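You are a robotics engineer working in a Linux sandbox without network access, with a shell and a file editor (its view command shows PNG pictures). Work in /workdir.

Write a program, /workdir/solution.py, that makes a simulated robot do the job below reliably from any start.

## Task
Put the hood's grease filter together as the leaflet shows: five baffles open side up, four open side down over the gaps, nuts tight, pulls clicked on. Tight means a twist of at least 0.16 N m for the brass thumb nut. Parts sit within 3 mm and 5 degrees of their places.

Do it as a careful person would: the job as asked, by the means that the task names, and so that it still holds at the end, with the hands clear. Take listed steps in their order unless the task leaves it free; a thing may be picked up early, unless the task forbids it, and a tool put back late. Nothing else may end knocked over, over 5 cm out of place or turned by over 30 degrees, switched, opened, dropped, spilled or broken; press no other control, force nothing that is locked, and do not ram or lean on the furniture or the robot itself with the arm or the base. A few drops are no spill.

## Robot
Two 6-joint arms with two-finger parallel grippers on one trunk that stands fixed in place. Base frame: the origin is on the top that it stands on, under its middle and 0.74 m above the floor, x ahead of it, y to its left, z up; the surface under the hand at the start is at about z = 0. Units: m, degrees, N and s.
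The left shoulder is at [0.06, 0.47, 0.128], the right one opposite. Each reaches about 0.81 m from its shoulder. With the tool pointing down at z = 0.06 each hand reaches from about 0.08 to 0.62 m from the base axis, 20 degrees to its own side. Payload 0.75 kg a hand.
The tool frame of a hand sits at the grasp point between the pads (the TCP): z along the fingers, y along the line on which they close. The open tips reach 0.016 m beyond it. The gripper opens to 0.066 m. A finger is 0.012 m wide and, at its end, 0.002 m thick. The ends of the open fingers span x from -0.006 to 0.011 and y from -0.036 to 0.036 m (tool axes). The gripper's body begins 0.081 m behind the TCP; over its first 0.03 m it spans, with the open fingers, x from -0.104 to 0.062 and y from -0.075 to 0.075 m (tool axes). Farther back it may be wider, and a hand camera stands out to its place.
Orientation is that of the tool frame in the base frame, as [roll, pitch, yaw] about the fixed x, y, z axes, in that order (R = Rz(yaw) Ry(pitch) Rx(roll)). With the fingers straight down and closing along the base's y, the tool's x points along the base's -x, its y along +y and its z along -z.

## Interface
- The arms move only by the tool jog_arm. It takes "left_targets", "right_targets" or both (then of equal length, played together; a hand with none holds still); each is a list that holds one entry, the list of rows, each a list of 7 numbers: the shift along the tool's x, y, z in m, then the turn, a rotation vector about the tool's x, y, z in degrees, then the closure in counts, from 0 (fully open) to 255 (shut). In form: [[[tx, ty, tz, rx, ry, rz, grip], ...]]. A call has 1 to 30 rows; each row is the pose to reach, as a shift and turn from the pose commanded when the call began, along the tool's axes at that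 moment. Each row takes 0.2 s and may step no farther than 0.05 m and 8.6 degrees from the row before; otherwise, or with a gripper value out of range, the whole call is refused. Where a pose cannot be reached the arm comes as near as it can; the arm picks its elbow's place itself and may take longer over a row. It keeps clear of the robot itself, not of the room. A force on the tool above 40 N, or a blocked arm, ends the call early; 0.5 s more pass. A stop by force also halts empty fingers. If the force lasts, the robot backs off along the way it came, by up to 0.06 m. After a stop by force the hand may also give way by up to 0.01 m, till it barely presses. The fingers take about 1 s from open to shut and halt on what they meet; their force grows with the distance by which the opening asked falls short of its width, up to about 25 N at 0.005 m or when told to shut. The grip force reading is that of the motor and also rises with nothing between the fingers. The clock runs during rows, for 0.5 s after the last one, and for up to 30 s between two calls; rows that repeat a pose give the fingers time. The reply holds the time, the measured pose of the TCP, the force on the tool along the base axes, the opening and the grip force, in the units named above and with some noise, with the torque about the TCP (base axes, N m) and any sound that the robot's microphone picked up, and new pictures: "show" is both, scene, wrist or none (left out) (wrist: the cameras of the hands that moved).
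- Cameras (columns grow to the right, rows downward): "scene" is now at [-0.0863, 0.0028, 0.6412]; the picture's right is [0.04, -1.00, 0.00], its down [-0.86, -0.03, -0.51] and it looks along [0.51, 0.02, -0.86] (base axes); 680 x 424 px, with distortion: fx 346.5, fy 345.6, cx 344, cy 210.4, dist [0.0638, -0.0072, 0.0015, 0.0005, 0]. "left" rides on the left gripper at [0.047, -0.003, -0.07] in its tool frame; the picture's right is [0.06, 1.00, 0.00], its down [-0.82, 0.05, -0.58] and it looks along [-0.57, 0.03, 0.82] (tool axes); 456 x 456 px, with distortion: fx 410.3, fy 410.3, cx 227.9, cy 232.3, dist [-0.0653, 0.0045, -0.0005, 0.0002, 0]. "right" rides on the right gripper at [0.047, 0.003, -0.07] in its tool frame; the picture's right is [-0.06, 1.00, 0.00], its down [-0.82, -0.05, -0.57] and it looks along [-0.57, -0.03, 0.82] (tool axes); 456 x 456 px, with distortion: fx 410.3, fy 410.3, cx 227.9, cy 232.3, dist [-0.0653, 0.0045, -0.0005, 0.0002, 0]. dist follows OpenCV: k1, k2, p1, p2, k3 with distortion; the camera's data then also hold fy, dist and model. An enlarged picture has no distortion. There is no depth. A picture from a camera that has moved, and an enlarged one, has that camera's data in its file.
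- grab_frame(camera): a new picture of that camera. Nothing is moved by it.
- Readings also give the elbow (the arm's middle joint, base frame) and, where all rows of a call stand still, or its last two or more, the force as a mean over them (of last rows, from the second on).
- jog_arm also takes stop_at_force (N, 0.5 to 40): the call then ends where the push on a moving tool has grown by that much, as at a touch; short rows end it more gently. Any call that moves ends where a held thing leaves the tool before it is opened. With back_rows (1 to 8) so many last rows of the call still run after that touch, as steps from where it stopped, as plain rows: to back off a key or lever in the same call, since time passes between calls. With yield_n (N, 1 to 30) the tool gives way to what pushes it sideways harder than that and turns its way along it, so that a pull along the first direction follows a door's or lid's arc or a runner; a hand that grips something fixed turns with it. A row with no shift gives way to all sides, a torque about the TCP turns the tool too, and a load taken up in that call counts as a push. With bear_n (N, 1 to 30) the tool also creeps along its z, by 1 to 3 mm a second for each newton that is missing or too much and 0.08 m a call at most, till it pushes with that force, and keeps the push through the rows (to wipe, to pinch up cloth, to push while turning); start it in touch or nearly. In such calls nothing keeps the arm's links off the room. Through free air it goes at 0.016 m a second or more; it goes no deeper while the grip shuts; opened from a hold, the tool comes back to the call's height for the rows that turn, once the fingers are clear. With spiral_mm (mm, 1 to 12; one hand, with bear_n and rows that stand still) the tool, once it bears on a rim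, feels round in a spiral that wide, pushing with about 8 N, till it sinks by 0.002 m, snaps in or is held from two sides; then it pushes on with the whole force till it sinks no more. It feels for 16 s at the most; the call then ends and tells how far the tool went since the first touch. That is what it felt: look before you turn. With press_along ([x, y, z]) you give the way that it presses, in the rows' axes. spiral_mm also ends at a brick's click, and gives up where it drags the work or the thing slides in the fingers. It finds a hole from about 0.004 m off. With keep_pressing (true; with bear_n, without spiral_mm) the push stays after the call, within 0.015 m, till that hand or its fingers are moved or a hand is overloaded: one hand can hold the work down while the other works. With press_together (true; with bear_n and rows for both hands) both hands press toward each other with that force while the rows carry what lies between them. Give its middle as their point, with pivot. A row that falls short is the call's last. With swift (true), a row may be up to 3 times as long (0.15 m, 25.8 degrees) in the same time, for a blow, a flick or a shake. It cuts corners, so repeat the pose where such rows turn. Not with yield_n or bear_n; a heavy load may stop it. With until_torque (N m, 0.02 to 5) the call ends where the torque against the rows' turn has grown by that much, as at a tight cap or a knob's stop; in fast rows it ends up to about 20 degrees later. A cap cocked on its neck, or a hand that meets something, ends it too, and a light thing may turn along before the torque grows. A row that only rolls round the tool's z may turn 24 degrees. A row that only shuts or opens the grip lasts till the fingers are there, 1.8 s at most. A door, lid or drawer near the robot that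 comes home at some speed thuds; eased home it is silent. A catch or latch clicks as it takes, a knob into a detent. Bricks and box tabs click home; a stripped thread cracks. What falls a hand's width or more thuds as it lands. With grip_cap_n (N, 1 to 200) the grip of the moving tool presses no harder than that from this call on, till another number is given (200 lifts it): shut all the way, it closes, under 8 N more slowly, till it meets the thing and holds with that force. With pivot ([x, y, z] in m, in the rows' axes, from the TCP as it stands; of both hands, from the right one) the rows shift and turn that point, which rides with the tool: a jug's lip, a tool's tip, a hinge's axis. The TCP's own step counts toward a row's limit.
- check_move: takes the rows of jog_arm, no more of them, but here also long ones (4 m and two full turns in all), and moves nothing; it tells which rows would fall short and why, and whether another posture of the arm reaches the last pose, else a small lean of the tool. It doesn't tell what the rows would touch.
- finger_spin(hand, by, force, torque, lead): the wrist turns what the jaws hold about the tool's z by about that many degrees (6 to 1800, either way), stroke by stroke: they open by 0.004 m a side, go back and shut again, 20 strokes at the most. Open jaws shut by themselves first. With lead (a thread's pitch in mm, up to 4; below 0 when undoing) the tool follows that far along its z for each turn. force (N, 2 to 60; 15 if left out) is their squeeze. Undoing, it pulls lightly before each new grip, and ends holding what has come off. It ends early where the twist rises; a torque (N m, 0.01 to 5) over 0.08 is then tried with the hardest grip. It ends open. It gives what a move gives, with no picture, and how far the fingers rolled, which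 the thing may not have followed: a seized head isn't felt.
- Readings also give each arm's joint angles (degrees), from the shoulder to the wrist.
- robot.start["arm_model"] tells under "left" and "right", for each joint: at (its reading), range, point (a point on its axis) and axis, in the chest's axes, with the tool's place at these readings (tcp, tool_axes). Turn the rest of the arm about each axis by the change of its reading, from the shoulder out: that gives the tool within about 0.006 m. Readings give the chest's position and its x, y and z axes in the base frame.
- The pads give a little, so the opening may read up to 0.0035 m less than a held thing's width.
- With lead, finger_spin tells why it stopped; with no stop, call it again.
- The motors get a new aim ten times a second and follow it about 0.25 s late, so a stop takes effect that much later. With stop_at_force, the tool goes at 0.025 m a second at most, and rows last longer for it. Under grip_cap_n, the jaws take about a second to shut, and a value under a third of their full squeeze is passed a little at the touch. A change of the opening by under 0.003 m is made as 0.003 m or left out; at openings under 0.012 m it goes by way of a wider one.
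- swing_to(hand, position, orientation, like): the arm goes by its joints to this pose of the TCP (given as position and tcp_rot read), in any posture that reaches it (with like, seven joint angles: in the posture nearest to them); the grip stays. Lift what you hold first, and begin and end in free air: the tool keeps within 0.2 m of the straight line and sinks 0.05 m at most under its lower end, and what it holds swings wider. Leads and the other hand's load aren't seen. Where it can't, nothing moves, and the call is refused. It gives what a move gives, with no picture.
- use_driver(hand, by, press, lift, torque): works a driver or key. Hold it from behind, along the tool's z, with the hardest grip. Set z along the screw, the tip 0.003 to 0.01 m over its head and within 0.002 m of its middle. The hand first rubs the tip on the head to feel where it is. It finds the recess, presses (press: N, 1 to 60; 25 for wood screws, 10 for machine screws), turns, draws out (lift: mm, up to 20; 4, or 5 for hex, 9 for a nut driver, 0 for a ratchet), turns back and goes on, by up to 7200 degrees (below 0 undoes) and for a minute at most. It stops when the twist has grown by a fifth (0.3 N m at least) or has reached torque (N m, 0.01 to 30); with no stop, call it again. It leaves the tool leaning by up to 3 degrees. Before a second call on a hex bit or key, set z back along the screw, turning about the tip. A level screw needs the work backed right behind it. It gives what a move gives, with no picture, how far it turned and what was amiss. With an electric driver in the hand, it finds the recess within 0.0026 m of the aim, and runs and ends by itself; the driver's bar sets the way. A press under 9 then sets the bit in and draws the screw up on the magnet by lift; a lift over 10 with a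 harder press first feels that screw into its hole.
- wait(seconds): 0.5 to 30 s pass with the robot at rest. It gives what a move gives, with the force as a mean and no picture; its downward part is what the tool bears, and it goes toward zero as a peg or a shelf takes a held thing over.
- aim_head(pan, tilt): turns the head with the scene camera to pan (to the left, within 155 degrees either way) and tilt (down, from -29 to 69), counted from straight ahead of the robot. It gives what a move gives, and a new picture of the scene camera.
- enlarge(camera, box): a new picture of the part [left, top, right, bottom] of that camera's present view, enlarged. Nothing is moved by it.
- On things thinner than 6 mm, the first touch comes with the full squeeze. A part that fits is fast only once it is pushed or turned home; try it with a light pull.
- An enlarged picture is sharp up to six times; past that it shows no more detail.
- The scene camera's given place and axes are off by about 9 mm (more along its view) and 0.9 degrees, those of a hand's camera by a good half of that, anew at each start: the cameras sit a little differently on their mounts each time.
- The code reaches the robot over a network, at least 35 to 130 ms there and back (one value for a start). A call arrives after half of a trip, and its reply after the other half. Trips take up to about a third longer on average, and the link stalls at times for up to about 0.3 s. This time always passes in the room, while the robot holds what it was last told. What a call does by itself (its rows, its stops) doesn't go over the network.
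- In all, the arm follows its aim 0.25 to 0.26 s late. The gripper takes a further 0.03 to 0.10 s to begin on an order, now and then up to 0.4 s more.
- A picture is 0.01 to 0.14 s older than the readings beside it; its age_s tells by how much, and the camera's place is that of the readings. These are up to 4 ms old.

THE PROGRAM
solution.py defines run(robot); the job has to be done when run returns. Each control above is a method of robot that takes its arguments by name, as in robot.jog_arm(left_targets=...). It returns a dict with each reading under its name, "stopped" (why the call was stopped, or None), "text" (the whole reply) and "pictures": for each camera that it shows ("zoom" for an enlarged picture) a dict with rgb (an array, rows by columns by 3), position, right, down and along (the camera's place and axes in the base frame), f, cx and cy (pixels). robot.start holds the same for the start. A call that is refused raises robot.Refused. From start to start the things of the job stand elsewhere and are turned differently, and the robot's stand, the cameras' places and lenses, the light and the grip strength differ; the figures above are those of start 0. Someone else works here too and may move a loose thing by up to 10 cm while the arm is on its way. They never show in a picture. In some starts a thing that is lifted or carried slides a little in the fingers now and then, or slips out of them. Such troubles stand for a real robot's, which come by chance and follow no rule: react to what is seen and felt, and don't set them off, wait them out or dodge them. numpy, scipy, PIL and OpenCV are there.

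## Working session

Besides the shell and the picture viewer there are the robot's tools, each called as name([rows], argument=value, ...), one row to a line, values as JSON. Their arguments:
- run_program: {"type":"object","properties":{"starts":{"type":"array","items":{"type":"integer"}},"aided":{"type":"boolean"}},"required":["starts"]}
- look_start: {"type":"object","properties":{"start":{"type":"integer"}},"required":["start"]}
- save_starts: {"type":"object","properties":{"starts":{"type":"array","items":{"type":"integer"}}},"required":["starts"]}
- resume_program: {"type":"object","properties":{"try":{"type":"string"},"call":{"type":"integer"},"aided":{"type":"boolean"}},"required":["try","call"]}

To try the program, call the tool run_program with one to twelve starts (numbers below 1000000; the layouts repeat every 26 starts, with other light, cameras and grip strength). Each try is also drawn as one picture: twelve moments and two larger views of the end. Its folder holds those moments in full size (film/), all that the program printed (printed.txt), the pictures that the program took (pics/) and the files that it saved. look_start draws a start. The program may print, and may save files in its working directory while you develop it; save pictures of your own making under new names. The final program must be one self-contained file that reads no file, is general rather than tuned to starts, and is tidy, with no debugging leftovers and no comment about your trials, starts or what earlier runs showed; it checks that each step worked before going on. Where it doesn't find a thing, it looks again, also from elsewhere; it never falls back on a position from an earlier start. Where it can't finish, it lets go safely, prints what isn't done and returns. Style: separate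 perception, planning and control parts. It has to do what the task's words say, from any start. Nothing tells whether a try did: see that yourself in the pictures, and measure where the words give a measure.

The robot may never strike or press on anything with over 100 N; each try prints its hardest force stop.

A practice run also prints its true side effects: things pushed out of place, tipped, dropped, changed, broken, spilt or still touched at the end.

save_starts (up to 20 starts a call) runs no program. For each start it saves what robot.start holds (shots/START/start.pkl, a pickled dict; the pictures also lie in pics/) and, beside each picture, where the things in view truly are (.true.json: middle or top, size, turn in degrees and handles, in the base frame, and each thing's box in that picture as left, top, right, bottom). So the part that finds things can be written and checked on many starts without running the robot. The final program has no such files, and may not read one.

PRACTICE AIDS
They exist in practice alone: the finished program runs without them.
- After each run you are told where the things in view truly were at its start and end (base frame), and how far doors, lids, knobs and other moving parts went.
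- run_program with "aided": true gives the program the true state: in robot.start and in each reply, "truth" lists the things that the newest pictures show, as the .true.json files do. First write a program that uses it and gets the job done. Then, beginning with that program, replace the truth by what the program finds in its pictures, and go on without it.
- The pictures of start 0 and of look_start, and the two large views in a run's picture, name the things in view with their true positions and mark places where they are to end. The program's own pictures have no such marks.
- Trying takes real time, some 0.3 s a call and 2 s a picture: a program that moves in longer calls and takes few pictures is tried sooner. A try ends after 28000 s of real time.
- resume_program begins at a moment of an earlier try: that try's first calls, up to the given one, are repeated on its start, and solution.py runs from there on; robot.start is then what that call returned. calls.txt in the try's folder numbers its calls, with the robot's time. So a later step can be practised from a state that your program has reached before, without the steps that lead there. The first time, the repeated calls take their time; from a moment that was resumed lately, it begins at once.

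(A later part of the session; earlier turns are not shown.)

```bash
cd /workdir; sed -n 833,965p runs/037_start141/log.txt | grep -v " dq \| ok [wH] frame\|cands" | cut -c1-200 | awk 'NR<8 || /TRUTH|PICK|MOVE|baffle/' | tail -62; cat /tmp/fm.py; ls runs/037_start141/fits | sed -n '/0450/,/0505/p' | tr '\n' ' '
```

```text
[464 688s]     NO H baffle 0.59/p0.59 ext 103 u 1.5 [ 5.3  6.9 -0.  -0.   0.   0. ] of 0.39/0 0.42/4 0.59/20 0.58/19 0.49/10 0.48/10 0.41/0 0.45/7 0.38/-14 0.48/-3 0.63/17 0.63/18 (#2)
[464 688s]   try baffle (231 346 16.0 yaw 90.0 tilt 0.0)
[464 688s]     NO H baffle 0.59/p0.60 ext 101 u 0.1 [-0.  0. -0. -0.  0. -0.] of 0.41/4 0.42/5 0.59/21 0.58/20 0.52/12 0.52/12 0.48/11 0.51/15 0.41/2 0.40/1 0.58/14 0.60/16 (#2)
[465 688s]   try baffle (505 85 7.0 yaw 90.0 tilt 0.0)
[465 688s]     NO H baffle 0.76/p0.37 ext 83 u 4.1 [ 1.6 -2.7 16.4 13.3  5.5 -2.6] of 0.35/-7 0.34/-8 0.25/-11 0.73/15 0.76/20 0.60/16 0.54/6 0.53/2 0.64/9 0.53/-5 0.53/-3 (#4)
[466 688s]   try baffle (479 363 35.0 yaw 90.0 tilt 4.1)
[466 688s]     NO H baffle 0.76/p0.58 ext 100 u 3.2 [ 2.   5.4 -5.1 13.1 -5.8  4.7] of 0.62/24 0.61/23 0.61/19 0.62/19 0.75/11 0.76/31 0.52/10 0.57/15 0.44/4 0.48/7 0.63/7 0.65/10 (#5)
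[467 688s]   try baffle (481 424 31.0 yaw 90.0 tilt 0.0)
[467 688s]     NO H baffle 0.63/p0.41 ext 124 u 2.6 [ 0.2 -0.1  2.  -6.9  1.8 -1.4] of 0.61/22 0.63/26 0.58/15 0.58/16 0.59/7 0.68/19 0.54/13 0.56/13 0.51/10 0.62/17 0.44/-5 0.48/-1 (#1)
[468 688s]   try baffle (299 -76 29.0 yaw 0.0 tilt 0.1)
[468 688s]     NO H baffle 0.64/p0.52 ext 100 u 1.5 [-0.4  0.1 -1.4 -0.8 -3.5  0.9] of 0.58/20 0.61/19 0.64/24 0.62/23 0.53/12 0.53/12 0.62/13 0.66/18 0.65/6 0.61/6 0.64/9 0.62/11 (#2)
[468 688s]   try baffle (300 -76 35.0 yaw -1.0 tilt 0.1)
[468 688s]     NO H baffle 0.76/p0.65 ext 107 u 3.4 [-0.5 -4.2 10.3 20.   0.4  0.3] of 0.60/25 0.62/25 0.70/24 0.70/30 0.55/18 0.61/23 0.68/29 0.76/33 0.56/12 0.58/11 0.60/8 0.75/18 (#7)
[469 688s]   try baffle (332 -76 29.0 yaw 0.0 tilt 0.1)
[469 688s]     NO H baffle 0.73/p0.56 ext 96 u 0.9 [-2.4  0.2 -2.4 -1.3 -0.2  0.7] of 0.55/16 0.60/16 0.73/33 0.73/33 0.69/18 0.64/14 0.68/23 0.66/21 0.68/15 0.61/14 0.54/8 0.45/2 (#2)
[469 688s]   try baffle (328 -76 35.0 yaw -0.7 tilt 0.1)
[469 688s]     NO H baffle 0.71/p0.54 ext 101 u 1.6 [ 0.5 -0.8 -4.3 -3.4 -1.3  0.1] of 0.64/25 0.68/29 0.70/31 0.71/32 0.60/18 0.70/22 0.59/13 0.60/18 0.68/18 0.63/15 0.64/11 0.72/14 (#3)
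[470 688s]   try baffle (447 54 35.0 yaw 90.0 tilt 0.0)
[470 688s]     NO H baffle 0.80/p0.53 ext 83 u 2.2 [-0.1 -2.5 -3.4  4.3  1.9 -2.3] of 0.65/26 0.80/31 0.63/16 0.55/11 0.65/2 0.75/19 0.41/-2 0.38/-7 0.50/3 0.51/4 0.54/8 0.52/6 (#1)
[471 688s]   try baffle (369 174 25.0 yaw 0.0 tilt 10.1)
[471 688s]     NO H baffle 0.80/p0.89 ext 66 u 2.8 [-11.2  -2.6  -0.1  14.2  -4.7   1.9] of 0.67/18 0.67/21 0.80/22 (#2)
[471 688s]   try baffle (368 178 35.0 yaw -1.6 tilt 0.1)
[471 688s]     NO H baffle 0.78/p0.86 ext 97 u 5.2 [-16.8   4.5   1.9  13.5   3.2  -1.2] of 0.65/13 0.64/17 0.78/20 (#2)
[472 688s]   try baffle (337 142 24.0 yaw -2.0 tilt 6.6)
[472 688s]     NO H baffle 0.77/p0.69 ext 108 u 2.0 [ 0.6  1.5 -2.8 -0.3 -3.3  2.5] of 0.71/35 0.77/39 0.73/28 0.72/27 0.59/16 0.65/27 0.54/15 0.48/6 0.64/10 0.60/15 0.60/16 (#1)
[472 688s]   try baffle (335 141 35.0 yaw 0.7 tilt 0.1)
[472 688s]     NO H baffle 0.66/p0.63 ext 130 u 2.4 [-2.  -1.  -2.5  3.2  5.1  0.7] of 0.66/33 0.65/31 0.63/25 0.67/25 0.60/25 0.54/17 0.57/15 0.46/4 0.73/15 0.69/15 0.70/17 0.66/24 (#0)
[473 688s]   try baffle (331 173 26.0 yaw 0.0 tilt 0.1)
[473 688s]     ok H baffle 0.82/p0.82 ext 115 u 4.0 [ 17.6   7.5  13.7 -14.1  -0.8   1.7] of 0.49/4 0.73/21 0.74/15 0.82/40 0.56/2 0.56/0 0.53/-0 0.58/6 0.77/31 0.70/29 (#3)
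[473 688s] PICK upper baffle play 14 [ 0. 72.] right (343 170 44.1 yaw -178.7 tilt 15.1) grip [54.9  1.5  9.2 -6.8 30.   1.8] 0.8s
[476 733s]   try baffle (343 170 44.1 yaw -178.7 tilt 15.1)
[476 733s]     ok w baffle 0.65/p0.78 ext 76 u 1.3 [-0.3  0.1 -5.9 -4.7  1.8  0.4] of 0.60/14 0.65/19 0.95/21 (#1)
[478 735s]     ok w baffle 0.65/p0.63 ext 85 u 1.1 [-0.7  0.1 -0.6 -0.5 -0.9  0.1] of 0.65/22 0.62/15 0.64/21 (#0)
[482 740s]     NO w baffle 0.46/p0.34 ext 74 u 1.2 [ 1.1 -0.2  0.2  0.4 -0.5 -0.2] of 0.45/1 0.46/5 0.43/3 (#1)
[483 740s]     NO H baffle 0.50/p0.00 ext 15 u 1.2 [ 0.1 -0.1 -1.9  0.  -5.3  0.2] of 0.42/-1 0.37/-1 0.50/1 (#2)
[483 740s]     NO H baffle 0.42/p0.25 ext 20 u 1.6 [ 0.4 -0.4 -0.7  0.2 -0.8  0.5] of 0.42/-1 0.37/-1 0.00/-10 (#0)
[483 740s]   TRUTH baffle err [ 0.3 -1.9  5.3] frame err [ 1.7 -0.7 -0. ] foot/top err [-0.1 10.8] true rel [ 10. 126.  86.] yaw 93.0 -91.0 tilt 160
[483 740s] MOVE pass right (285 68 179.4 yaw -152.3 tilt 97.0) held [54.3  0.  11.   0.  30.  -0. ] then [ -4.   0. -13.   0. 180.   0.] 0.6s
[486 752s]     NO w baffle 0.44/p0.80 ext 70 u 1.9 [ 0.2 -0.5  1.1  0.3 -1.1  0. ] of 0.41/-2 0.44/1 0.42/0 (#1)
[487 752s]     ok H baffle 0.59/p0.62 ext 100 u 4.0 [ 0.8  0.3 -3.6 -0.4  2.  -0.1] of 0.59/11 0.52/2 0.68/17 (#0)
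[487 752s]   TRUTH baffle err [-0.8 -1.9  0.4] frame err [ 1.8 -0.6 -0. ] foot/top err [0.4 1.3] true rel [-106.   36.  181.] yaw -133.0 -91.0 tilt 94
[489 758s]     ok w baffle 0.80/p0.56 ext 40 u 2.9 [ 4.2 -0.7  2.5  0.1  1.4 -0.5] of 0.80/11 0.86/19 0.78/13 (#0)
[491 760s]     ok w baffle 0.64/p0.28 ext 42 u 1.1 [ 0.5  0.3  0.5 -0.1  0.2  0. ] of 0.64/10 0.76/16 0.79/14 (#0)
[498 771s]     ok w baffle 0.74/p0.84 ext 42 u 1.7 [ 1.1 -0.5 -0.5 -0.4  0.8 -0.1] of 0.71/12 0.74/13 0.87/14 (#1)
[499 771s]     ok H baffle 0.62/p0.31 ext 109 u 2.8 [-0.1  0.6 -6.  -2.  -2.2 -0.1] of 0.28/-16 0.62/20 0.64/11 (#1)
[499 771s]   TRUTH baffle err [-5.1  0.7  0.2] frame err [ 1.7 -0.6 -0. ] foot/top err [-0.   0.5] true rel [-106.   35.  179.] yaw -122.0 -91.0 tilt 98
[499 771s] MOVE seat left (338 121 17.0 yaw 179.5 tilt 179.9) held [  -6.7    0.6   -7.1    0.2 -178.7   -3.3] 0.5s
[501 778s]     ok w baffle 0.77/p0.81 ext 41 u 1.2 [ 0.3 -0.1  2.9 -0.2  4.1  0.2] of 0.56/6 0.75/3 0.77/15 (#2)
[502 778s]     ok H baffle 0.63/p0.70 ext 67 u 2.0 [ 0.1  0.2 -3.8 -0.4 -6.6 -0.7] of 0.50/7 0.77/6 0.63/14 0.62/8 (#2)
[502 778s]   TRUTH baffle err [-5.4  0.8  2.1] frame err [ 1.6 -0.7 -0. ] foot/top err [-2.1  5.4] true rel [ 5. 72. 90.] yaw 89.0 -91.0 tilt 1
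[504 780s]     NO w baffle 0.49/p0.09 ext 40 u 1.8 [ 0.2 -0.1  5.1  0.1 -0.1  0.7] of 0.46/-1 0.53/-4 0.49/2 (#2)
[505 780s]     ok H baffle 0.67/p0.62 ext 57 u 1.0 [ 0.1 -0.   0.  -0.1 -0.2 -0. ] of 0.67/16 0.70/13 0.70/17 (#0)
[505 780s]   TRUTH baffle err [-5.3  0.   2.1] frame err [ 1.7 -0.6 -0. ] foot/top err [ 4.1 -0.9] true rel [ 5. 71. 38.] yaw 89.0 -91.0 tilt 2
[507 783s]     NO w baffle 0.86/p0.00 ext 23 u 1.6 [ 0.  -0.2  4.7 -0.  -0.6  0.6] of 0.38/-3 0.48/-3 0.50/3 0.86/4 (#3)
[508 783s]     ok H baffle 0.64/p0.70 ext 65 u 0.8 [-0.2  0.1 -1.9 -0.3 -2.2 -0.2] of 0.55/9 0.61/9 0.64/17 0.67/14 (#2)
[508 783s]   TRUTH baffle err [-5.   0.5  3.7] frame err [ 1.6 -0.6 -0. ] foot/top err [4.3 3.2] true rel [ 5. 71. 41.] yaw 89.0 -91.0 tilt 2
[510 785s]     ok w baffle 0.54/p0.01 ext 37 u 1.9 [ 0.4 -0.   6.1  0.   0.7  0.6] of 0.50/-2 0.76/-3 0.54/3 0.89/4 (#2)
[511 785s]     ok H baffle 0.62/p0.54 ext 64 u 1.3 [-0.3  0.1 -0.3 -0.1  0.5  0.1] of 0.62/14 0.58/2 0.63/13 (#0)
[511 785s]   TRUTH baffle err [-5.   0.5 -2.2] frame err [ 1.6 -0.6 -0. ] foot/top err [ 0.7 -5.1] true rel [ 6. 71. 40.] yaw 89.0 -91.0 tilt 3
[513 788s]     ok w baffle 0.63/p0.00 ext 32 u 0.4 [-0.1  0.   0.   0.  -0.1  0. ] of 0.63/8 0.89/7 0.73/13 (#0)
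[513 788s]   TRUTH baffle err [-4.8  0.4 -2.2] frame err [ 1.6 -0.7 -0. ] foot/top err [ 0.4 -4.9] true rel [ 7. 71. 41.] yaw 90.0 -91.0 tilt 2
[515 790s]     ok w baffle 0.69/p0.77 ext 40 u 1.0 [ 0.1 -0.1  0.8  0.3  3.3 -0.2] of 0.53/4 0.70/2 0.69/12 0.69/7 (#2)
import sys,cv2,numpy as np
# fm.py run cols height names...
run,cols,h=sys.argv[1],int(sys.argv[2]),int(sys.argv[3])
ims=[cv2.imread('/workdir/runs/%s/fits/%s.jpg'%(run,n.zfill(5 if n[-1]=='H' else 4))) for n in sys.argv[4:]]
ims=[cv2.resize(i,None,fx=h/i.shape[0],fy=h/i.shape[0],interpolation=cv2.INTER_AREA)[:h] for i in ims if i is not None]
rows=[np.hstack(ims[k:k+cols]) for k in range(0,len(ims),cols)]; w=max(r.shape[1] for r in rows)
cv2.imwrite('/workdir/a.png',np.vstack([np.pad(r,((0,0),(0,w-r.shape[1]),(0,0))) for r in rows]))
```

```bash
cd /workdir; python3 /tmp/fm.py 037_start141 3 380 473H 476 478 482 487H 499H 501 502H
```

```text
(no output)
```

View /workdir/a.png

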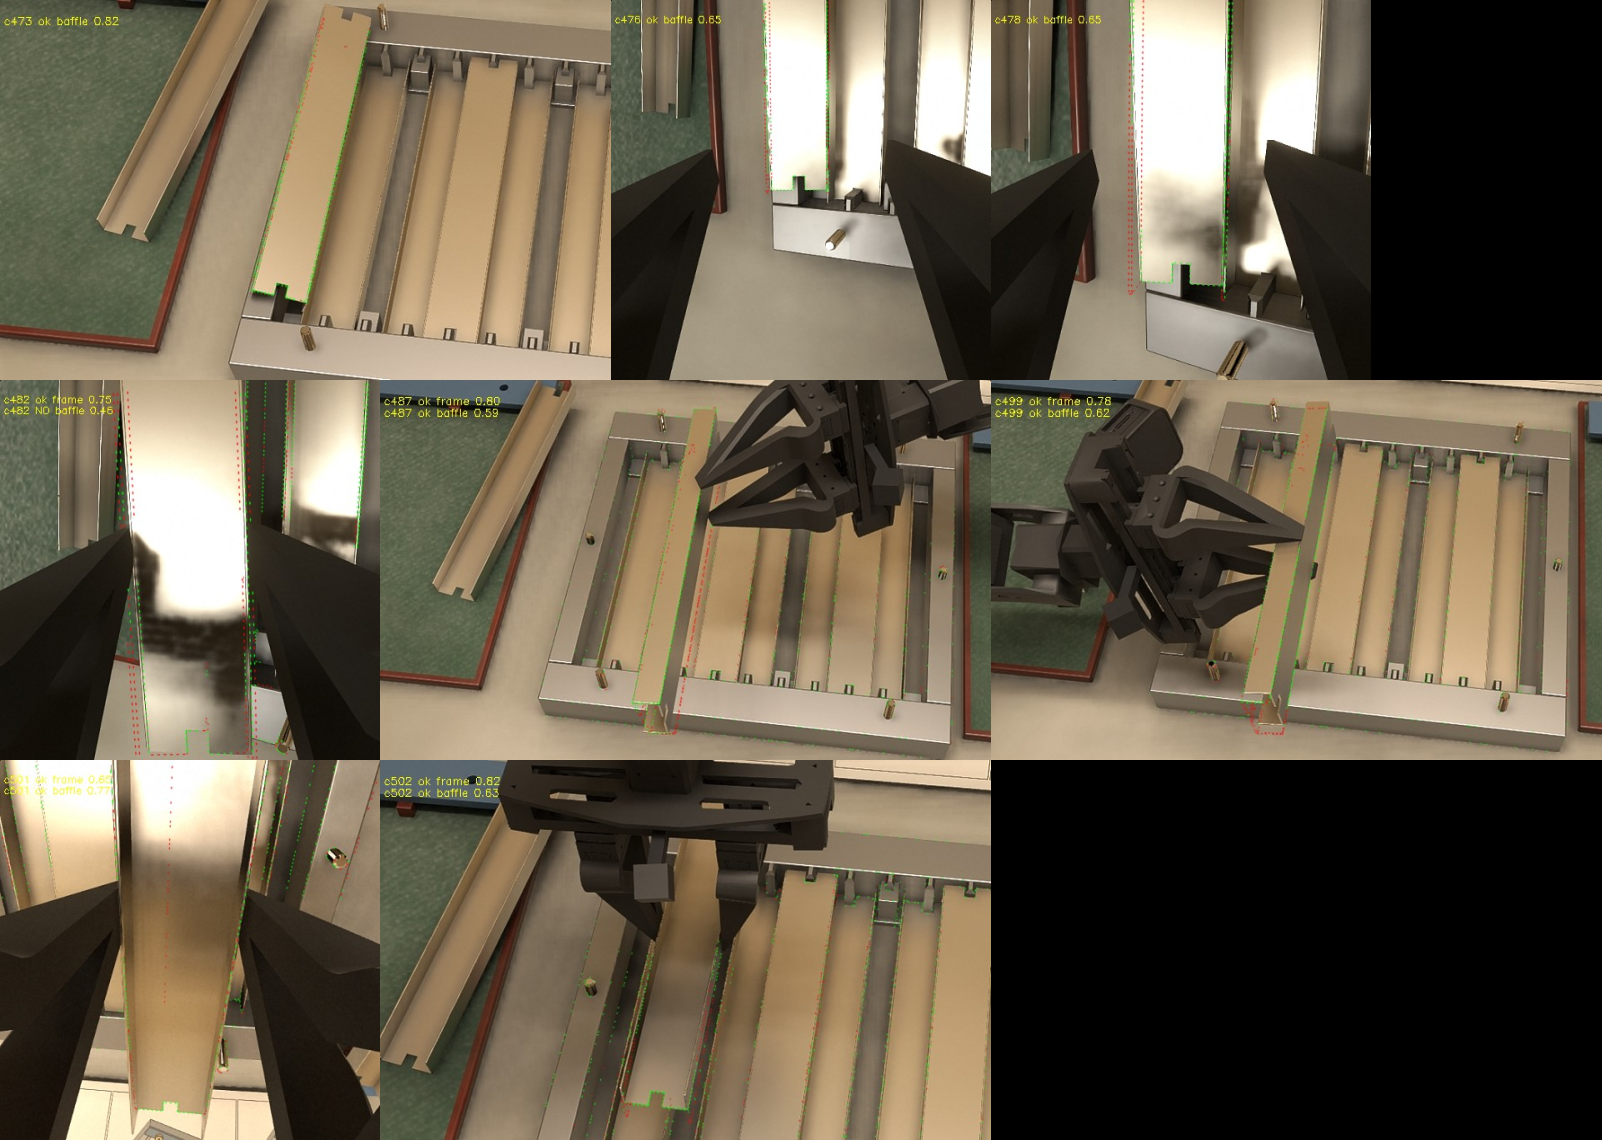

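```bash
cd /workdir; cat dev/replay.py; cat dev/mock.py | head -60; sed -n 1,60p dev/bench.py; cat src/c_fit.py
```

```text
"""offline replay of stored pictures against checkpoints"""
import json,re,os,glob
from pm import pics as _pics
def picture(run,call,_c={}):
    if run not in _c: _c[run]=_pics(run)
    f=_c[run][call]; d=json.load(open(f[:-4]+'.json')); d['rgb']=cv2.imread(f)[...,::-1]
    d['name']=f[:-4].split('_')[-1]
    return d
def view_of(job,run,call):
    d=picture(run,call); v=View(d)
    if d['name'] in SIDES:
        h=job.bench.hands[d['name']]; h._move_to(h.linkage.solve(v.reported@inv(h.camera.nominal))); v.camera=h.camera; v.side=d['name']
    else:
        job.eyes.head.nominal=v.reported; v.camera=job.eyes.head; v.side=None
    return v
def cks(run): return sorted(int(f[-8:-4]) for f in glob.glob('/workdir/runs/%s/ck/*.pkl'%run))
def loglines(run):
    out=[]
    for l in open('/workdir/runs/%s/log.txt'%run):
        m=re.match(r'\[(\d+) \d+s\] (.*)',l)
        if m: out.append((int(m.group(1)),re.sub(' +',' ',m.group(2).strip())))
    return out
def nums(s): return np.array([float(x) for x in re.findall(r'-?\d+\.?\d*',s)])
"""a crude stand-in for the robot: logic test of the fastening"""
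exec(open('/workdir/dev/load.py').read()); exec(open('/workdir/dev/replay.py').read())
class Fake:
    class Refused(Exception): pass
    def __init__(s,job):
        s.job=job; s.r=dict(job.eyes.link.reply); s.aim={k:a.aim for k,a in job.skills.arms.items()}; s.nut=0.0; s.g=0; s.n=0; s.tw=0; s.pull=False
    def reply(s,side,stopped=None,text=''):
        a=s.job.skills.arms[side]; L=a.hand.linkage; q=L.solve(s.aim[side]); ld=a.load; a.load=0; q=q+a.softness(q)[0]; a.load=ld; T=L.tool(q); s.n+=1
        z=a.hand.links(q)[2][2,3]; f=0
        if s.pull and z<0.074:
            f=(0.074-z)*1000; text='heard: snap' if f>17 else ''; print('  push %.1f'%f)
        s.r.update({side+'_position':T[:3,3].tolist(),side+'_tcp_rot':Rotation.from_matrix(T[:3,:3]).as_euler('xyz',degrees=True).tolist(),side+'_gripper_width':max(0.066*(1-s.g/255),0.0232*(not s.pull)),side+'_ft_torque':(-T[:3,2]*s.tw).tolist(),side+'_force':[0,0,f],'stopped':stopped,'text':text})
        return dict(s.r)
    def swing_to(s,hand,position,orientation,like):
        s.aim[hand]=pose(position,Rotation.from_euler('xyz',orientation,degrees=True).as_matrix()); return s.reply(hand)
    def jog_arm(s,until_torque=None,**k):
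        (key,rows),=k.items(); side=key.split('_')[0]; a0=s.aim[side]; prev=np.zeros(7); s.tw=0.03
        for r in rows[0]:
            r=np.array(r); assert norm(r[:3]-prev[:3])<0.05
            if s.g==255 and not s.pull:
                s.nut+=r[5]-prev[5]; s.tw=0.03+max(0,s.nut-6.03*360)*0.015
            s.g=r[6]; s.aim[side]=a0@nudge(np.r_[r[:3],r[3:6]*DEG]); prev=r
            if until_torque and s.tw>until_torque: s.nut=6.03*360+5; return s.reply(side,'torque')
        return s.reply(side)
job=restore('033_start54',[c for c in cks('033_start54') if c<440][-1]); print([len(s) for s in job.open_seats()])
fake=job.eyes.link.robot=Fake(job); Fastening._look=lambda s,a:None; Skills.inspect=lambda *a:(0,0)
r0=Arm.roll
def roll(s,a,*b,**k):
    r=r0(s,a,*b,**k); print('roll %.0f -> %.0f tw %.2f z %.0f'%(a/DEG,s.goal[5]/DEG,s.twist(),s.hand.pose()[2,3]*1000),r,end='; '); return r
Arm.roll=roll
seat=next(s for s in job.steps[3] if s.thing); job.fastening.screw(seat); print('\n',seat.done,seat.turns,fake.n)
seat=job.steps[4][0]; seat.thing=job.bench.loose(PULLS)[0]; seat.thing.put(job.bench.frame,seat.above(0),spread(0,0)); fake.pull=True
job.fastening.press(seat); print(seat.done,fake.n)
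"""offline benchmark of the search: bench.py [case indices]"""
exec(open('/workdir/dev/load.py').read()); exec(open('/workdir/dev/replay.py').read())
import sys,time,json
class Stock:
    """stands in for the head: crops the sharpest recorded picture that holds the points"""
    def __init__(s,job,run,calls):
        s.job=job; s.pics=[]
        m=_pics(run)
        for c in calls:
            if c in m and 'zoom' in m[c]: s.pics.append((c,picture(run,c)))
        s.views=[View(d) for _,d in s.pics]; s.n=0
    def __call__(s,points,border=0.02):
        eyes=s.job.eyes; best=None; s.n+=1
        for (c,d),v in zip(s.pics,s.views):
            eyes.head.nominal=v.reported; local=carry(inv(eyes.head.pose()),points); px=v.project(local)
            lo,hi=px.min(0),px.max(0); inside=np.prod((np.minimum(hi,v.size)-np.maximum(lo,0)).clip(0))/np.prod(hi-lo)
            half=np.ptp(px,axis=0)/2+border*v.focal/local[:,2].mean(); k=(half/v.size).max()*2
            key=min(inside,0.995)*10-abs(math.log(k))*(1 if k<1 else 0.5)
            if best is None or key>best[0]: best=(key,c,d,v,px,k)
        _,c,d,v,px,k=best; d=dict(d)
        if k<0.9:
            k=max(k,v.focal[0]/346/6); half=k*v.size/2; mid=np.clip((px.min(0)+px.max(0))/2,half,v.size-half); o=mid-half
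            d['rgb']=cv2.warpAffine(np.ascontiguousarray(d['rgb']),np.array([[k,0,o[0]+0.5*k-0.5],[0,k,o[1]+0.5*k-0.5]]),tuple(map(int,v.size)),flags=cv2.INTER_CUBIC|cv2.WARP_INVERSE_MAP,borderMode=cv2.BORDER_REPLICATE)
            d['f']=d['f']/k; d.pop('fy',None); d['cx']=(d['cx']-o[0])/k; d['cy']=(d['cy']-o[1])/k
        v=View(d); eyes.head.nominal=v.reported; v.camera=eyes.head; v.call=c; return v
def cases():
    out=[]
    for d in sorted(glob.glob('/workdir/runs/03[57]_*'))+sorted(glob.glob('/workdir/runs/03[89]_*'))+sorted(glob.glob('/workdir/runs/04*')):
        run=d.split('/')[-1]
        if not os.path.exists(d+'/log.txt'): continue
        L=loglines(run); K=cks(run)
        for i,(c,l) in enumerate(L):
            if 'SETBACK' in l and 'held thing left' in l:
                ck=min(k for k in K if k>=c); nxt=next((cc for cc,x in L[i:] if x.startswith('PICK')),None)
                pick=[x for _,x in L[:i] if x.startswith('PICK')][-1]; key=re.search(r'(baffle|bar|nut|pull)',pick).group(1)
                if nxt: out.append((run,ck,nxt,key))
    for d in sorted(glob.glob('/workdir/runs/03[5789]_*'))+sorted(glob.glob('/workdir/runs/04*')):
        run=d.split('/')[-1]
        if os.path.exists(d+'/log.txt') and len(K:=cks(run))>1: out.append((run,K[0],K[1],'survey'))
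    return out
def truths(run,a,b,key):
    f='/workdir/runs/%s/truth.jsonl'%run
    if not os.path.exists(f): return []
    return list({tuple(np.round(np.array(t[1])/5)):t for c,ts in map(json.loads,open(f)) if a<c<=b for t in ts if key in t[0]}.values())
def setup(run,ck,nxt):
    job=restore(run,ck); Dbg.robot=None
    job.finder.refuted=[]; job.finder.orderly=False
    for s in SIDES: job.bench.hands[s].joints=job.skills._parking(s)
    job.eyes.from_head=Stock(job,run,range(ck,nxt+1)); job.skills.park=lambda *a:None
    return job
def report(job,things,T):
    out=[]
    for t in things:
        if not t.found: out.append('MISSING'); continue
        p=t.pose()[:3,3]*1000; near=min(T,key=lambda x:norm(p-x[1]),default=None)
        tilt=math.acos(np.clip((t.pose()@(turn(X,math.pi/2) if t.kind is EDGEWISE else np.eye(4)))[2,2],-1,1))/DEG
        out.append('%s%s%s'%('E'*(t.kind is EDGEWISE),P(t.pose()),'' if near is None else ' err %s tilt %.0f/%.0f %s'%((p-near[1]).round(),tilt,near[3],'ok' if norm(p-near[1])<12 and abs(tilt-near[3])<15 else 'WRONG')))
    return out
if __name__=='__main__':
    C=cases(); sel=[int(a) for a in sys.argv[1:] if a.isdigit()]; keys=[a for a in sys.argv[1:] if a.isalpha()]
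# ======================================================================================
# Perception: fitting shapes to pictures
# ======================================================================================

def edge_field(log_picture):
    """Edge strength between 0 and 1 at each pixel, as a vector at twice the angle of the edge's normal."""
    smooth = cv2.GaussianBlur(log_picture, (0, 0), 0.9)
    gx, gy = (cv2.Sobel(smooth, cv2.CV_32F, dx, 1 - dx, scale=0.125) for dx in (1, 0))
    xx, yy, xy = (cv2.GaussianBlur((a * b).mean(axis=2), (0, 0), 0.9) for a, b in ((gx, gx), (gy, gy), (gx, gy)))
    floor = 4 * float(np.median(xx + yy)) + 0.012 ** 2
    return np.dstack([xx - yy, 2 * xy]) / (xx + yy + floor)[..., None]


class View:
    """One picture with its lens and the camera pose that the robot reports for it.

    Edges count only where its mask `free` is set.
    """

    def __init__(self, picture):
        self.rgb = np.ascontiguousarray(picture["rgb"])
        self.size = np.array(self.rgb.shape[1::-1])
        self.focal = np.array([picture["f"], picture.get("fy", picture["f"])], float)
        self.centre = np.array([picture["cx"], picture["cy"]], float) - 0.5
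        self.lens = np.array(picture.get("dist", np.zeros(5)), float)
        axes = np.c_[picture["right"], picture["down"], picture["along"]]
        self.reported = pose(picture["position"], Rotation.from_matrix(axes).as_matrix())
        self.log = np.log(self.rgb.astype(np.float32) + 20.0)
        self.free, self._maps = np.ones(self.rgb.shape[:2], np.uint8), {}

    def masked(self, free):
        view = copy.copy(self)
        view.free, view._maps = free, {0: self.edge_map(0) * free[..., None]}
        return view

    def project(self, points):
        """Pixels of points given in the camera's axes."""
        xy = points[:, :2] / np.maximum(points[:, 2:], 1e-3)
        if self.lens.any():
            k1, k2, p1, p2, _ = self.lens
            x, y = np.clip(xy, -2.0, 2.0).T
            r2 = x * x + y * y
            radial = 1 + k1 * r2 + k2 * r2 * r2
            xy = np.c_[x * radial + 2 * p1 * x * y + p2 * (r2 + 2 * x * x),
                       y * radial + 2 * p2 * x * y + p1 * (r2 + 2 * y * y)]
        return xy * self.focal + self.centre

    def contains(self, pixels, border=3):
        return ((pixels >= border) & (pixels <= self.size - 1 - border)).all(axis=1)

    def is_free(self, pixels):
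        cells = pixels.round().clip(0, self.size - 1).astype(int)
        return self.free[cells[..., 1], cells[..., 0]] > 0

    def edge_map(self, blur):
        if 0 not in self._maps:
            self._maps[0] = edge_field(self.log)
        if blur not in self._maps:
            self._maps[blur] = cv2.GaussianBlur(self._maps[0], (0, 0), blur)
        return self._maps[blur]

    def edge_profiles(self, pixels, normals, reach):
        """Strength of steps and thin lines across each pixel, at half-pixel offsets along its normal."""
        across = np.arange(-reach - 3, reach + 3.1, 0.5)
        along = np.array([-2.0, -1.0, 0.0, 1.0, 2.0])
        grid = (pixels[:, None, None] + across[None, None, :, None] * normals[:, None, None]
                + along[None, :, None, None] * (normals[:, ::-1] * [-1, 1])[:, None, None])
        grid = grid.reshape(len(pixels), -1, 2).astype(np.float32)
        values = cv2.remap(self.log, grid, None, cv2.INTER_LINEAR, borderMode=cv2.BORDER_REPLICATE)
        values = values.reshape(len(pixels), len(along), -1, 3).mean(axis=1)
        s = np.arange(-3, 3.1, 0.5) / 0.9
        odd, even = s * np.exp(-s * s / 2), (1 - s * s) * np.exp(-s * s / 2)
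        even -= even.mean()
        windows = np.lib.stride_tricks.sliding_window_view(values, len(s), axis=1)
        energy = (windows @ odd) ** 2 + 0.8 * (windows @ even) ** 2
        return across[6:-6], np.sqrt(energy.mean(axis=2)) / odd.clip(0).sum()


class Fit:
    """Lays the edges of a shape on a picture.

    `place` gives the shape's pose in the camera's axes from six unknowns of zero mean and unit deviation, and
    `blockers` gives from them the (shape, pose, margin) of whatever may hide it. `support` is the share of the
    edges that were found, `extent` tells how much of the shape was in sight, and `merit` weighs both for
    comparing fits. `pinned` is the support of the edges that run across the shape's length, if enough of them show.
    Given a pose to `start` from, it only refines that; given unknowns to search `around`, it stays near those.
    """

    MOST_POINTS, BY_CHANCE, CELL = 500, 0.38, 24

    def __init__(self, view, shape, place, blockers, start=None, around=None):
        self.view, self.shape, self.place, self.blockers = view, shape, place, blockers
        self.unknowns, self.information = np.zeros(6) if around is None else around, np.zeros((6, 6))
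        self.support = self.extent = self.pinned = 0.0
        if start is not None:
            back = inv(place(self.unknowns))
            slopes = np.array([offset(back @ place(step)) for step in np.eye(6)])
            self.unknowns = np.linalg.lstsq(slopes.T, offset(back @ start), rcond=None)[0]
        elif self._choose():
            self._search(np.inf if around is None else self.CELL / 2)
        if self._choose():
            for reach in (5, 4, 3, 2, 2, 2):
                self._refine(reach)
            masked = ~view.is_free(self.pixels(self.unknowns))
            self.found[masked], self.weight[masked] = self.BY_CHANCE, 0.2 * self.weight[masked]
            self.extent = float(self.weight.sum())
            self.support = float(self.found @ self.weight / self.extent)
            across = self.weight * (np.abs(shape.tangents[self.chosen, 0]) < 0.7)
            self.pinned = self.found @ across / across.sum() if across.sum() > 5 else 0.0
        self.merit = (self.support - self.BY_CHANCE) * self.extent - 0.7 * float(self.unknowns @ self.unknowns)
        self.fitted = place(self.unknowns)

    def _in_picture(self, in_camera):
        """The edge points that face the camera and lie in its picture, their pixels and their directions there."""
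        shape, view = self.shape, self.view
        index = shape.facing(inv(in_camera)[:3, 3])
        points = carry(in_camera, shape.points[index])
        pixels = view.project(points)
        ahead = view.project(points + MM * shape.tangents[index] @ in_camera[:3, :3].T) - pixels
        good = view.contains(pixels) & (points[:, 2] > 0.02)
        good &= np.linalg.norm(ahead, axis=1) > 0.3 * MM * view.focal[0] / np.maximum(points[:, 2], 0.02)
        return index[good], pixels[good], np.arctan2(ahead[good, 1], ahead[good, 0])

    def _unhidden(self, in_camera, index):
        """Which of these edge points are hidden neither by the shape itself nor by anything else."""
        points = self.shape.points[index]
        shown = ~self.shape.hides(inv(in_camera)[:3, 3], points)
        for other, placed, margin in self.in_the_way:
            to_other = inv(placed)
            shown[shown] = ~other.hides(to_other[:3, 3], carry(to_other @ in_camera, points[shown]), margin)
        return shown

    def _choose(self):
        """Picks the edge points that should be visible, and tells whether there are enough."""
        in_camera, self.in_the_way = self.place(self.unknowns), self.blockers(self.unknowns)
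        index, pixels, angles = self._in_picture(in_camera)
        cells = np.c_[pixels // 5, angles % math.pi // 0.8, self.shape.edge[index]]
        index = index[np.unique(cells, axis=0, return_index=True)[1]]
        index = np.random.default_rng(0).permutation(index)[:3 * self.MOST_POINTS]
        self.chosen = index[self._unhidden(in_camera, index)][:self.MOST_POINTS]
        edges = self.shape.edge[self.chosen]
        self.weight = np.bincount(edges, minlength=1)[edges] ** -0.4
        self.extent = float(self.weight.sum())
        return len(self.chosen) >= 6

    def best_slide(self):
        """The fitted pose, slid along the shape's length to where it matches the picture best."""
        weights, scores = np.bincount(self.shape.edge)[self.shape.edge] ** -0.4, []
        for coarse in np.arange(-64, 65, 8) * MM:
            in_camera = self.fitted @ shift(coarse)
            index, _, angles = self._in_picture(in_camera)
            shown = self._unhidden(in_camera, index)
            index, angles = index[shown], angles[shown]
            for fine in np.arange(-4, 4, 0.5) * MM if len(index) else ():
                pixels = self.view.project(carry(in_camera @ shift(fine), self.shape.points[index]))
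                field = cv2.remap(self.view.edge_map(1.0), pixels[None].astype(np.float32), None, cv2.INTER_LINEAR)[0]
                strength = -field[:, 0] * np.cos(2 * angles) - field[:, 1] * np.sin(2 * angles)
                score = weights[index] @ ((strength - 0.3) * self.view.contains(pixels) * self.view.is_free(pixels))
                scores.append((score - abs(coarse + fine) / (30 * MM), coarse + fine))
        return self.fitted @ shift(max(scores, default=(0, 0))[1])

    def blank(self, mask):
        """Clears a mask along all the edges of the fitted shape that show."""
        index, _, _ = self._in_picture(self.fitted)
        index = index[self._unhidden(self.fitted, index)]
        if len(index):
            points, half = self.shape.points[index], self.shape.tangents[index] * self.shape.step / 2
            lines = np.stack([self.view.project(carry(self.fitted, points + s * half)) for s in (1, -1)], axis=1)
            width = 2 + 1.5 * MM * self.view.focal[0] / np.median(carry(self.fitted, points)[:, 2])
            cv2.polylines(mask, (16 * lines).astype(np.int32), False, 0, round(width), shift=4)

    def widen(self):
        """Searches anew, cell by cell of the picture as far as the doubt reaches, and keeps the best result."""
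        if len(self.chosen) >= 6:
            gains, modes = self._gains(self._linearise()[2])
            cells = [step * np.arange(-(3 // step), 3 // step + 1) for step in self.CELL / gains[-2:]]
            others = [Fit(self.view, self.shape, self.place, self.blockers, around=modes[:, -2:] @ cell)
                      for cell in itertools.product(*cells) if norm(cell) < 3]
            vars(self).update(vars(max([self, *others], key=lambda fit: fit.merit)))

    def pixels(self, unknowns, ahead=0.0):
        points = self.shape.points[self.chosen] + ahead * self.shape.tangents[self.chosen]
        return self.view.project(carry(self.place(unknowns), points))

    def _linearise(self):
        """Pixels of the chosen points, their edge normals, and how the pixels move with the unknowns."""
        pixels = self.pixels(self.unknowns)
        along = self.pixels(self.unknowns, 0.1 * MM) - pixels
        normals = along[:, ::-1] * [-1, 1] / (np.linalg.norm(along, axis=1, keepdims=True) + 1e-12)
        slopes = np.stack([self.pixels(self.unknowns + step) - pixels for step in np.eye(6) * 0.01], axis=2) / 0.01
        return pixels, normals, slopes

    @staticmethod
    def _gains(slopes):
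        """By how many pixels the shape moves with each independent change of the unknowns, and those changes."""
        slopes = slopes.reshape(-1, 6)
        gains, modes = np.linalg.eigh(2 * slopes.T @ slopes / len(slopes))
        return np.sqrt(gains.clip(1e-9)), modes

    def _search(self, reach, tries=1200):
        """Coarse to fine random search for the place where most edge points meet edges of their direction."""
        random = np.random.default_rng(1)
        pixels, normals, slopes = self._linearise()
        nx, ny = normals.T
        direction = (np.c_[nx * nx - ny * ny, 2 * nx * ny] * self.weight[:, None] / self.extent).astype(np.float32)
        gains, modes = self._gains(slopes)
        slopes = slopes.reshape(-1, 6)

        def scores(steps, blur):
            grid = (pixels.ravel() + (steps - self.unknowns) @ slopes.T).astype(np.float32).reshape(len(steps), -1, 2)
            found = cv2.remap(self.view.edge_map(blur), grid, None, cv2.INTER_LINEAR).reshape(len(steps), -1)
            return found @ direction.ravel() * max(1.0, blur / 2) - 0.004 * (steps ** 2).sum(axis=1)

        steps = np.vstack([np.zeros(6), random.normal(size=(2 * tries, 6))]) * np.minimum(1, reach / gains)
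        steps = self.unknowns + steps @ modes.T
        for blur in [b for b in (14, 9, 6, 4, 4, 2.5, 2.5) if b < 0.45 * min(gains.max(), reach)] + [1.5, 1.5, 1.0]:
            best = steps[np.argsort(-scores(steps, blur))[:tries // 20]]
            parents = best[(len(best) * random.random(tries) ** 2).astype(int)]
            scale = np.minimum(0.6, blur / gains) * random.uniform(0.2, 1.1, (tries, 1))
            steps = np.vstack([best, parents + (random.normal(size=parents.shape) * scale) @ modes.T])
        self.unknowns = steps[np.argmax(scores(steps, 1.0))]

    def _refine(self, reach):
        """One robust least-squares step towards the nearest strong edges."""
        pixels, normals, slopes = self._linearise()
        offsets, strength = self.view.edge_profiles(pixels, normals, reach + 1)
        middle = strength[:, 1:-1]
        peak = (middle >= strength[:, :-2]) & (middle > strength[:, 2:])
        peak &= self.view.is_free(pixels[:, None] + offsets[1:-1, None] * normals[:, None])
        merit = peak * middle / (middle + 0.08) * np.exp(-0.5 * (offsets[1:-1] / (0.7 * reach)) ** 2)
        row, best = np.arange(len(pixels)), merit.argmax(axis=1)
        before, at, after = (strength[row, best + k] for k in range(3))
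        misses = offsets[best + 1] + 0.25 * ((before - after) / (before - 2 * at + after - 1e-9)).clip(-1, 1)
        weights = self.weight * peak[row, best] * at ** 2 / (at ** 2 + 0.045 ** 2) * self.view.contains(pixels, 1)
        self.found = weights * (np.abs(misses) < 1.6) / self.weight
        rows, step = np.einsum("ni,nik->nk", normals, slopes), np.zeros(6)
        for _ in range(4):
            robust = weights / (1 + ((misses - rows @ step) / (0.45 * reach)) ** 2) / 1.3 ** 2
            self.information = rows.T @ (rows * robust[:, None])
            step = np.linalg.solve(self.information + np.eye(6), rows.T @ (robust * misses) - self.unknowns)
        self.unknowns = self.unknowns + step
```

```bash
cd /workdir; sed -n 1,110p src/d_belief.py; cat dev/edit.py
```

```text
# ======================================================================================
# Perception: what the robot believes about itself and the things
# ======================================================================================

class Belief:
    """A Kalman filter over the small errors of every calibration and pose, kept in blocks of six."""

    def __init__(self):
        self.mean, self.covariance = np.zeros(0), np.zeros((0, 0))

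    def add(self, deviations):
        block = np.arange(6) + len(self.mean)
        self.mean, self.covariance = np.pad(self.mean, (0, 6)), np.pad(self.covariance, (0, 6))
        self.loosen(block, deviations)
        return block

    def loosen(self, block, deviations, axes=np.eye(3)):
        """Adds doubt along and about the given axes."""
        modes = np.kron(np.eye(2), axes) * deviations
        self.covariance[np.ix_(block, block)] += modes @ modes.T

    def fade(self, block, keep, deviations):
        """Keeps a share of what is known of a block and replaces the rest by fresh uncertainty."""
        self.mean[block] *= keep
        self.covariance[block] *= keep
        self.covariance[:, block] *= keep
        self.loosen(block, deviations * math.sqrt(1 - keep ** 2))

    def modes(self, body, other):
        """The six independent changes of the state that make up the doubt about one body's pose in another's axes."""
        index = np.union1d(body.unknowns, other.unknowns)
        back = inv(inv(other.pose()) @ body.pose())
        slopes = np.zeros((6, len(self.mean)))
        for i in index:
            state = self.mean.copy()
            state[i] += 1e-5
            slopes[:, i] = offset(back @ inv(other.pose(state)) @ body.pose(state)) * [1, 1, 1, 0.1, 0.1, 0.1] / 1e-5
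        variances, directions = np.linalg.eigh(slopes @ self.covariance @ slopes.T)
        return self.covariance @ slopes.T @ directions / np.sqrt(variances.clip(1e-14))

    def fit(self, view, camera, body, shape, blockers, start=None):
        """Fits a body's shape to a picture, within the present doubt.

        `blockers` gives, for a state, the (shape, pose, margin) of whatever may hide the body.
        """
        modes = self.modes(body, camera)

        def place(unknowns):
            state = self.mean + modes @ unknowns
            return inv(camera.pose(state)) @ body.pose(state)

        def in_the_way(unknowns):
            state = self.mean + modes @ unknowns
            to_camera = inv(camera.pose(state))
            return [(other, to_camera @ placed, margin) for other, placed, margin in blockers(state)]

        fit = Fit(view, shape, place, in_the_way, start)
        fit.modes = modes
        return fit

    def accept(self, fit):
        self.mean = self.mean + fit.modes @ fit.unknowns
        self.covariance -= fit.modes @ (np.eye(6) - np.linalg.inv(np.eye(6) + fit.information)) @ fit.modes.T


class Body:
    """Something whose pose, on a parent or in the room, is known up to one block of the belief."""

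    def __init__(self, belief, parent, nominal, deviations):
        self.belief, self.parent, self.nominal = belief, parent, nominal
        self.block = belief.add(deviations)

    def put(self, parent, nominal, deviations):
        """Starts afresh from a pose in the parent's axes."""
        self.parent, self.nominal = parent, nominal
        self.belief.fade(self.block, 0.0, deviations)

    def loosen(self, deviations):
        """Adds doubt along and about its own axes."""
        self.belief.loosen(self.block, deviations)

    def slip(self, distance):
        """Moves it along its own x axis."""
        self.nominal = pose(self.local()[:3, 0] * distance) @ self.nominal

    @property
    def unknowns(self):
        return np.r_[self.block, self.parent.unknowns] if self.parent else self.block

    def local(self, state=None):
        return self.nominal @ nudge((self.belief.mean if state is None else state)[self.block])

    def pose(self, state=None):
        return self.parent.pose(state) @ self.local(state) if self.parent else self.local(state)


class Hand:
    """Where an arm's tool truly is, given what its motors read: the arm's base, its joints' zeros and its
    camera all sit a little off, and some slack changes with the posture."""

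    BASE, CAMERA = spread(5, 0.4), spread((3, 3, 6), 0.35)
    ZEROS, SLACK = np.radians([1.5, 1.5, 1.5, 3.5, 2.5, 3.5]), np.radians([0.07, 0.08, 0.08, 0.15, 0.15, 0.15])

    def __init__(self, belief, side, start):
        self.belief, self.side = belief, side
        shoulder = np.add(start["chest position"], start["arm_model"][side]["point"][1])
        self.linkage = Linkage(shoulder)
        self.base = Body(belief, None, pose(shoulder), self.BASE)
        self.zeros, self.slack = belief.add(self.ZEROS), belief.add(self.SLACK)
        self.camera = Body(belief, self, np.eye(4), self.CAMERA)
def sub(p,*pairs):
    p='/workdir/src/'+p if '/' not in p else p
    s=open(p).read()
    for a,b in pairs:
        assert s.count(a)==1,(p,a,s.count(a))
        s=s.replace(a,b)
    open(p,'w').write(s)
def cut(p,a,b,new):
    p='/workdir/src/'+p if '/' not in p else p
    s=open(p).read(); assert s.count(a)==1,(a,s.count(a)); i=s.index(a); j=s.index(b,i) if b else len(s); open(p,'w').write(s[:i]+new+s[j:])
```

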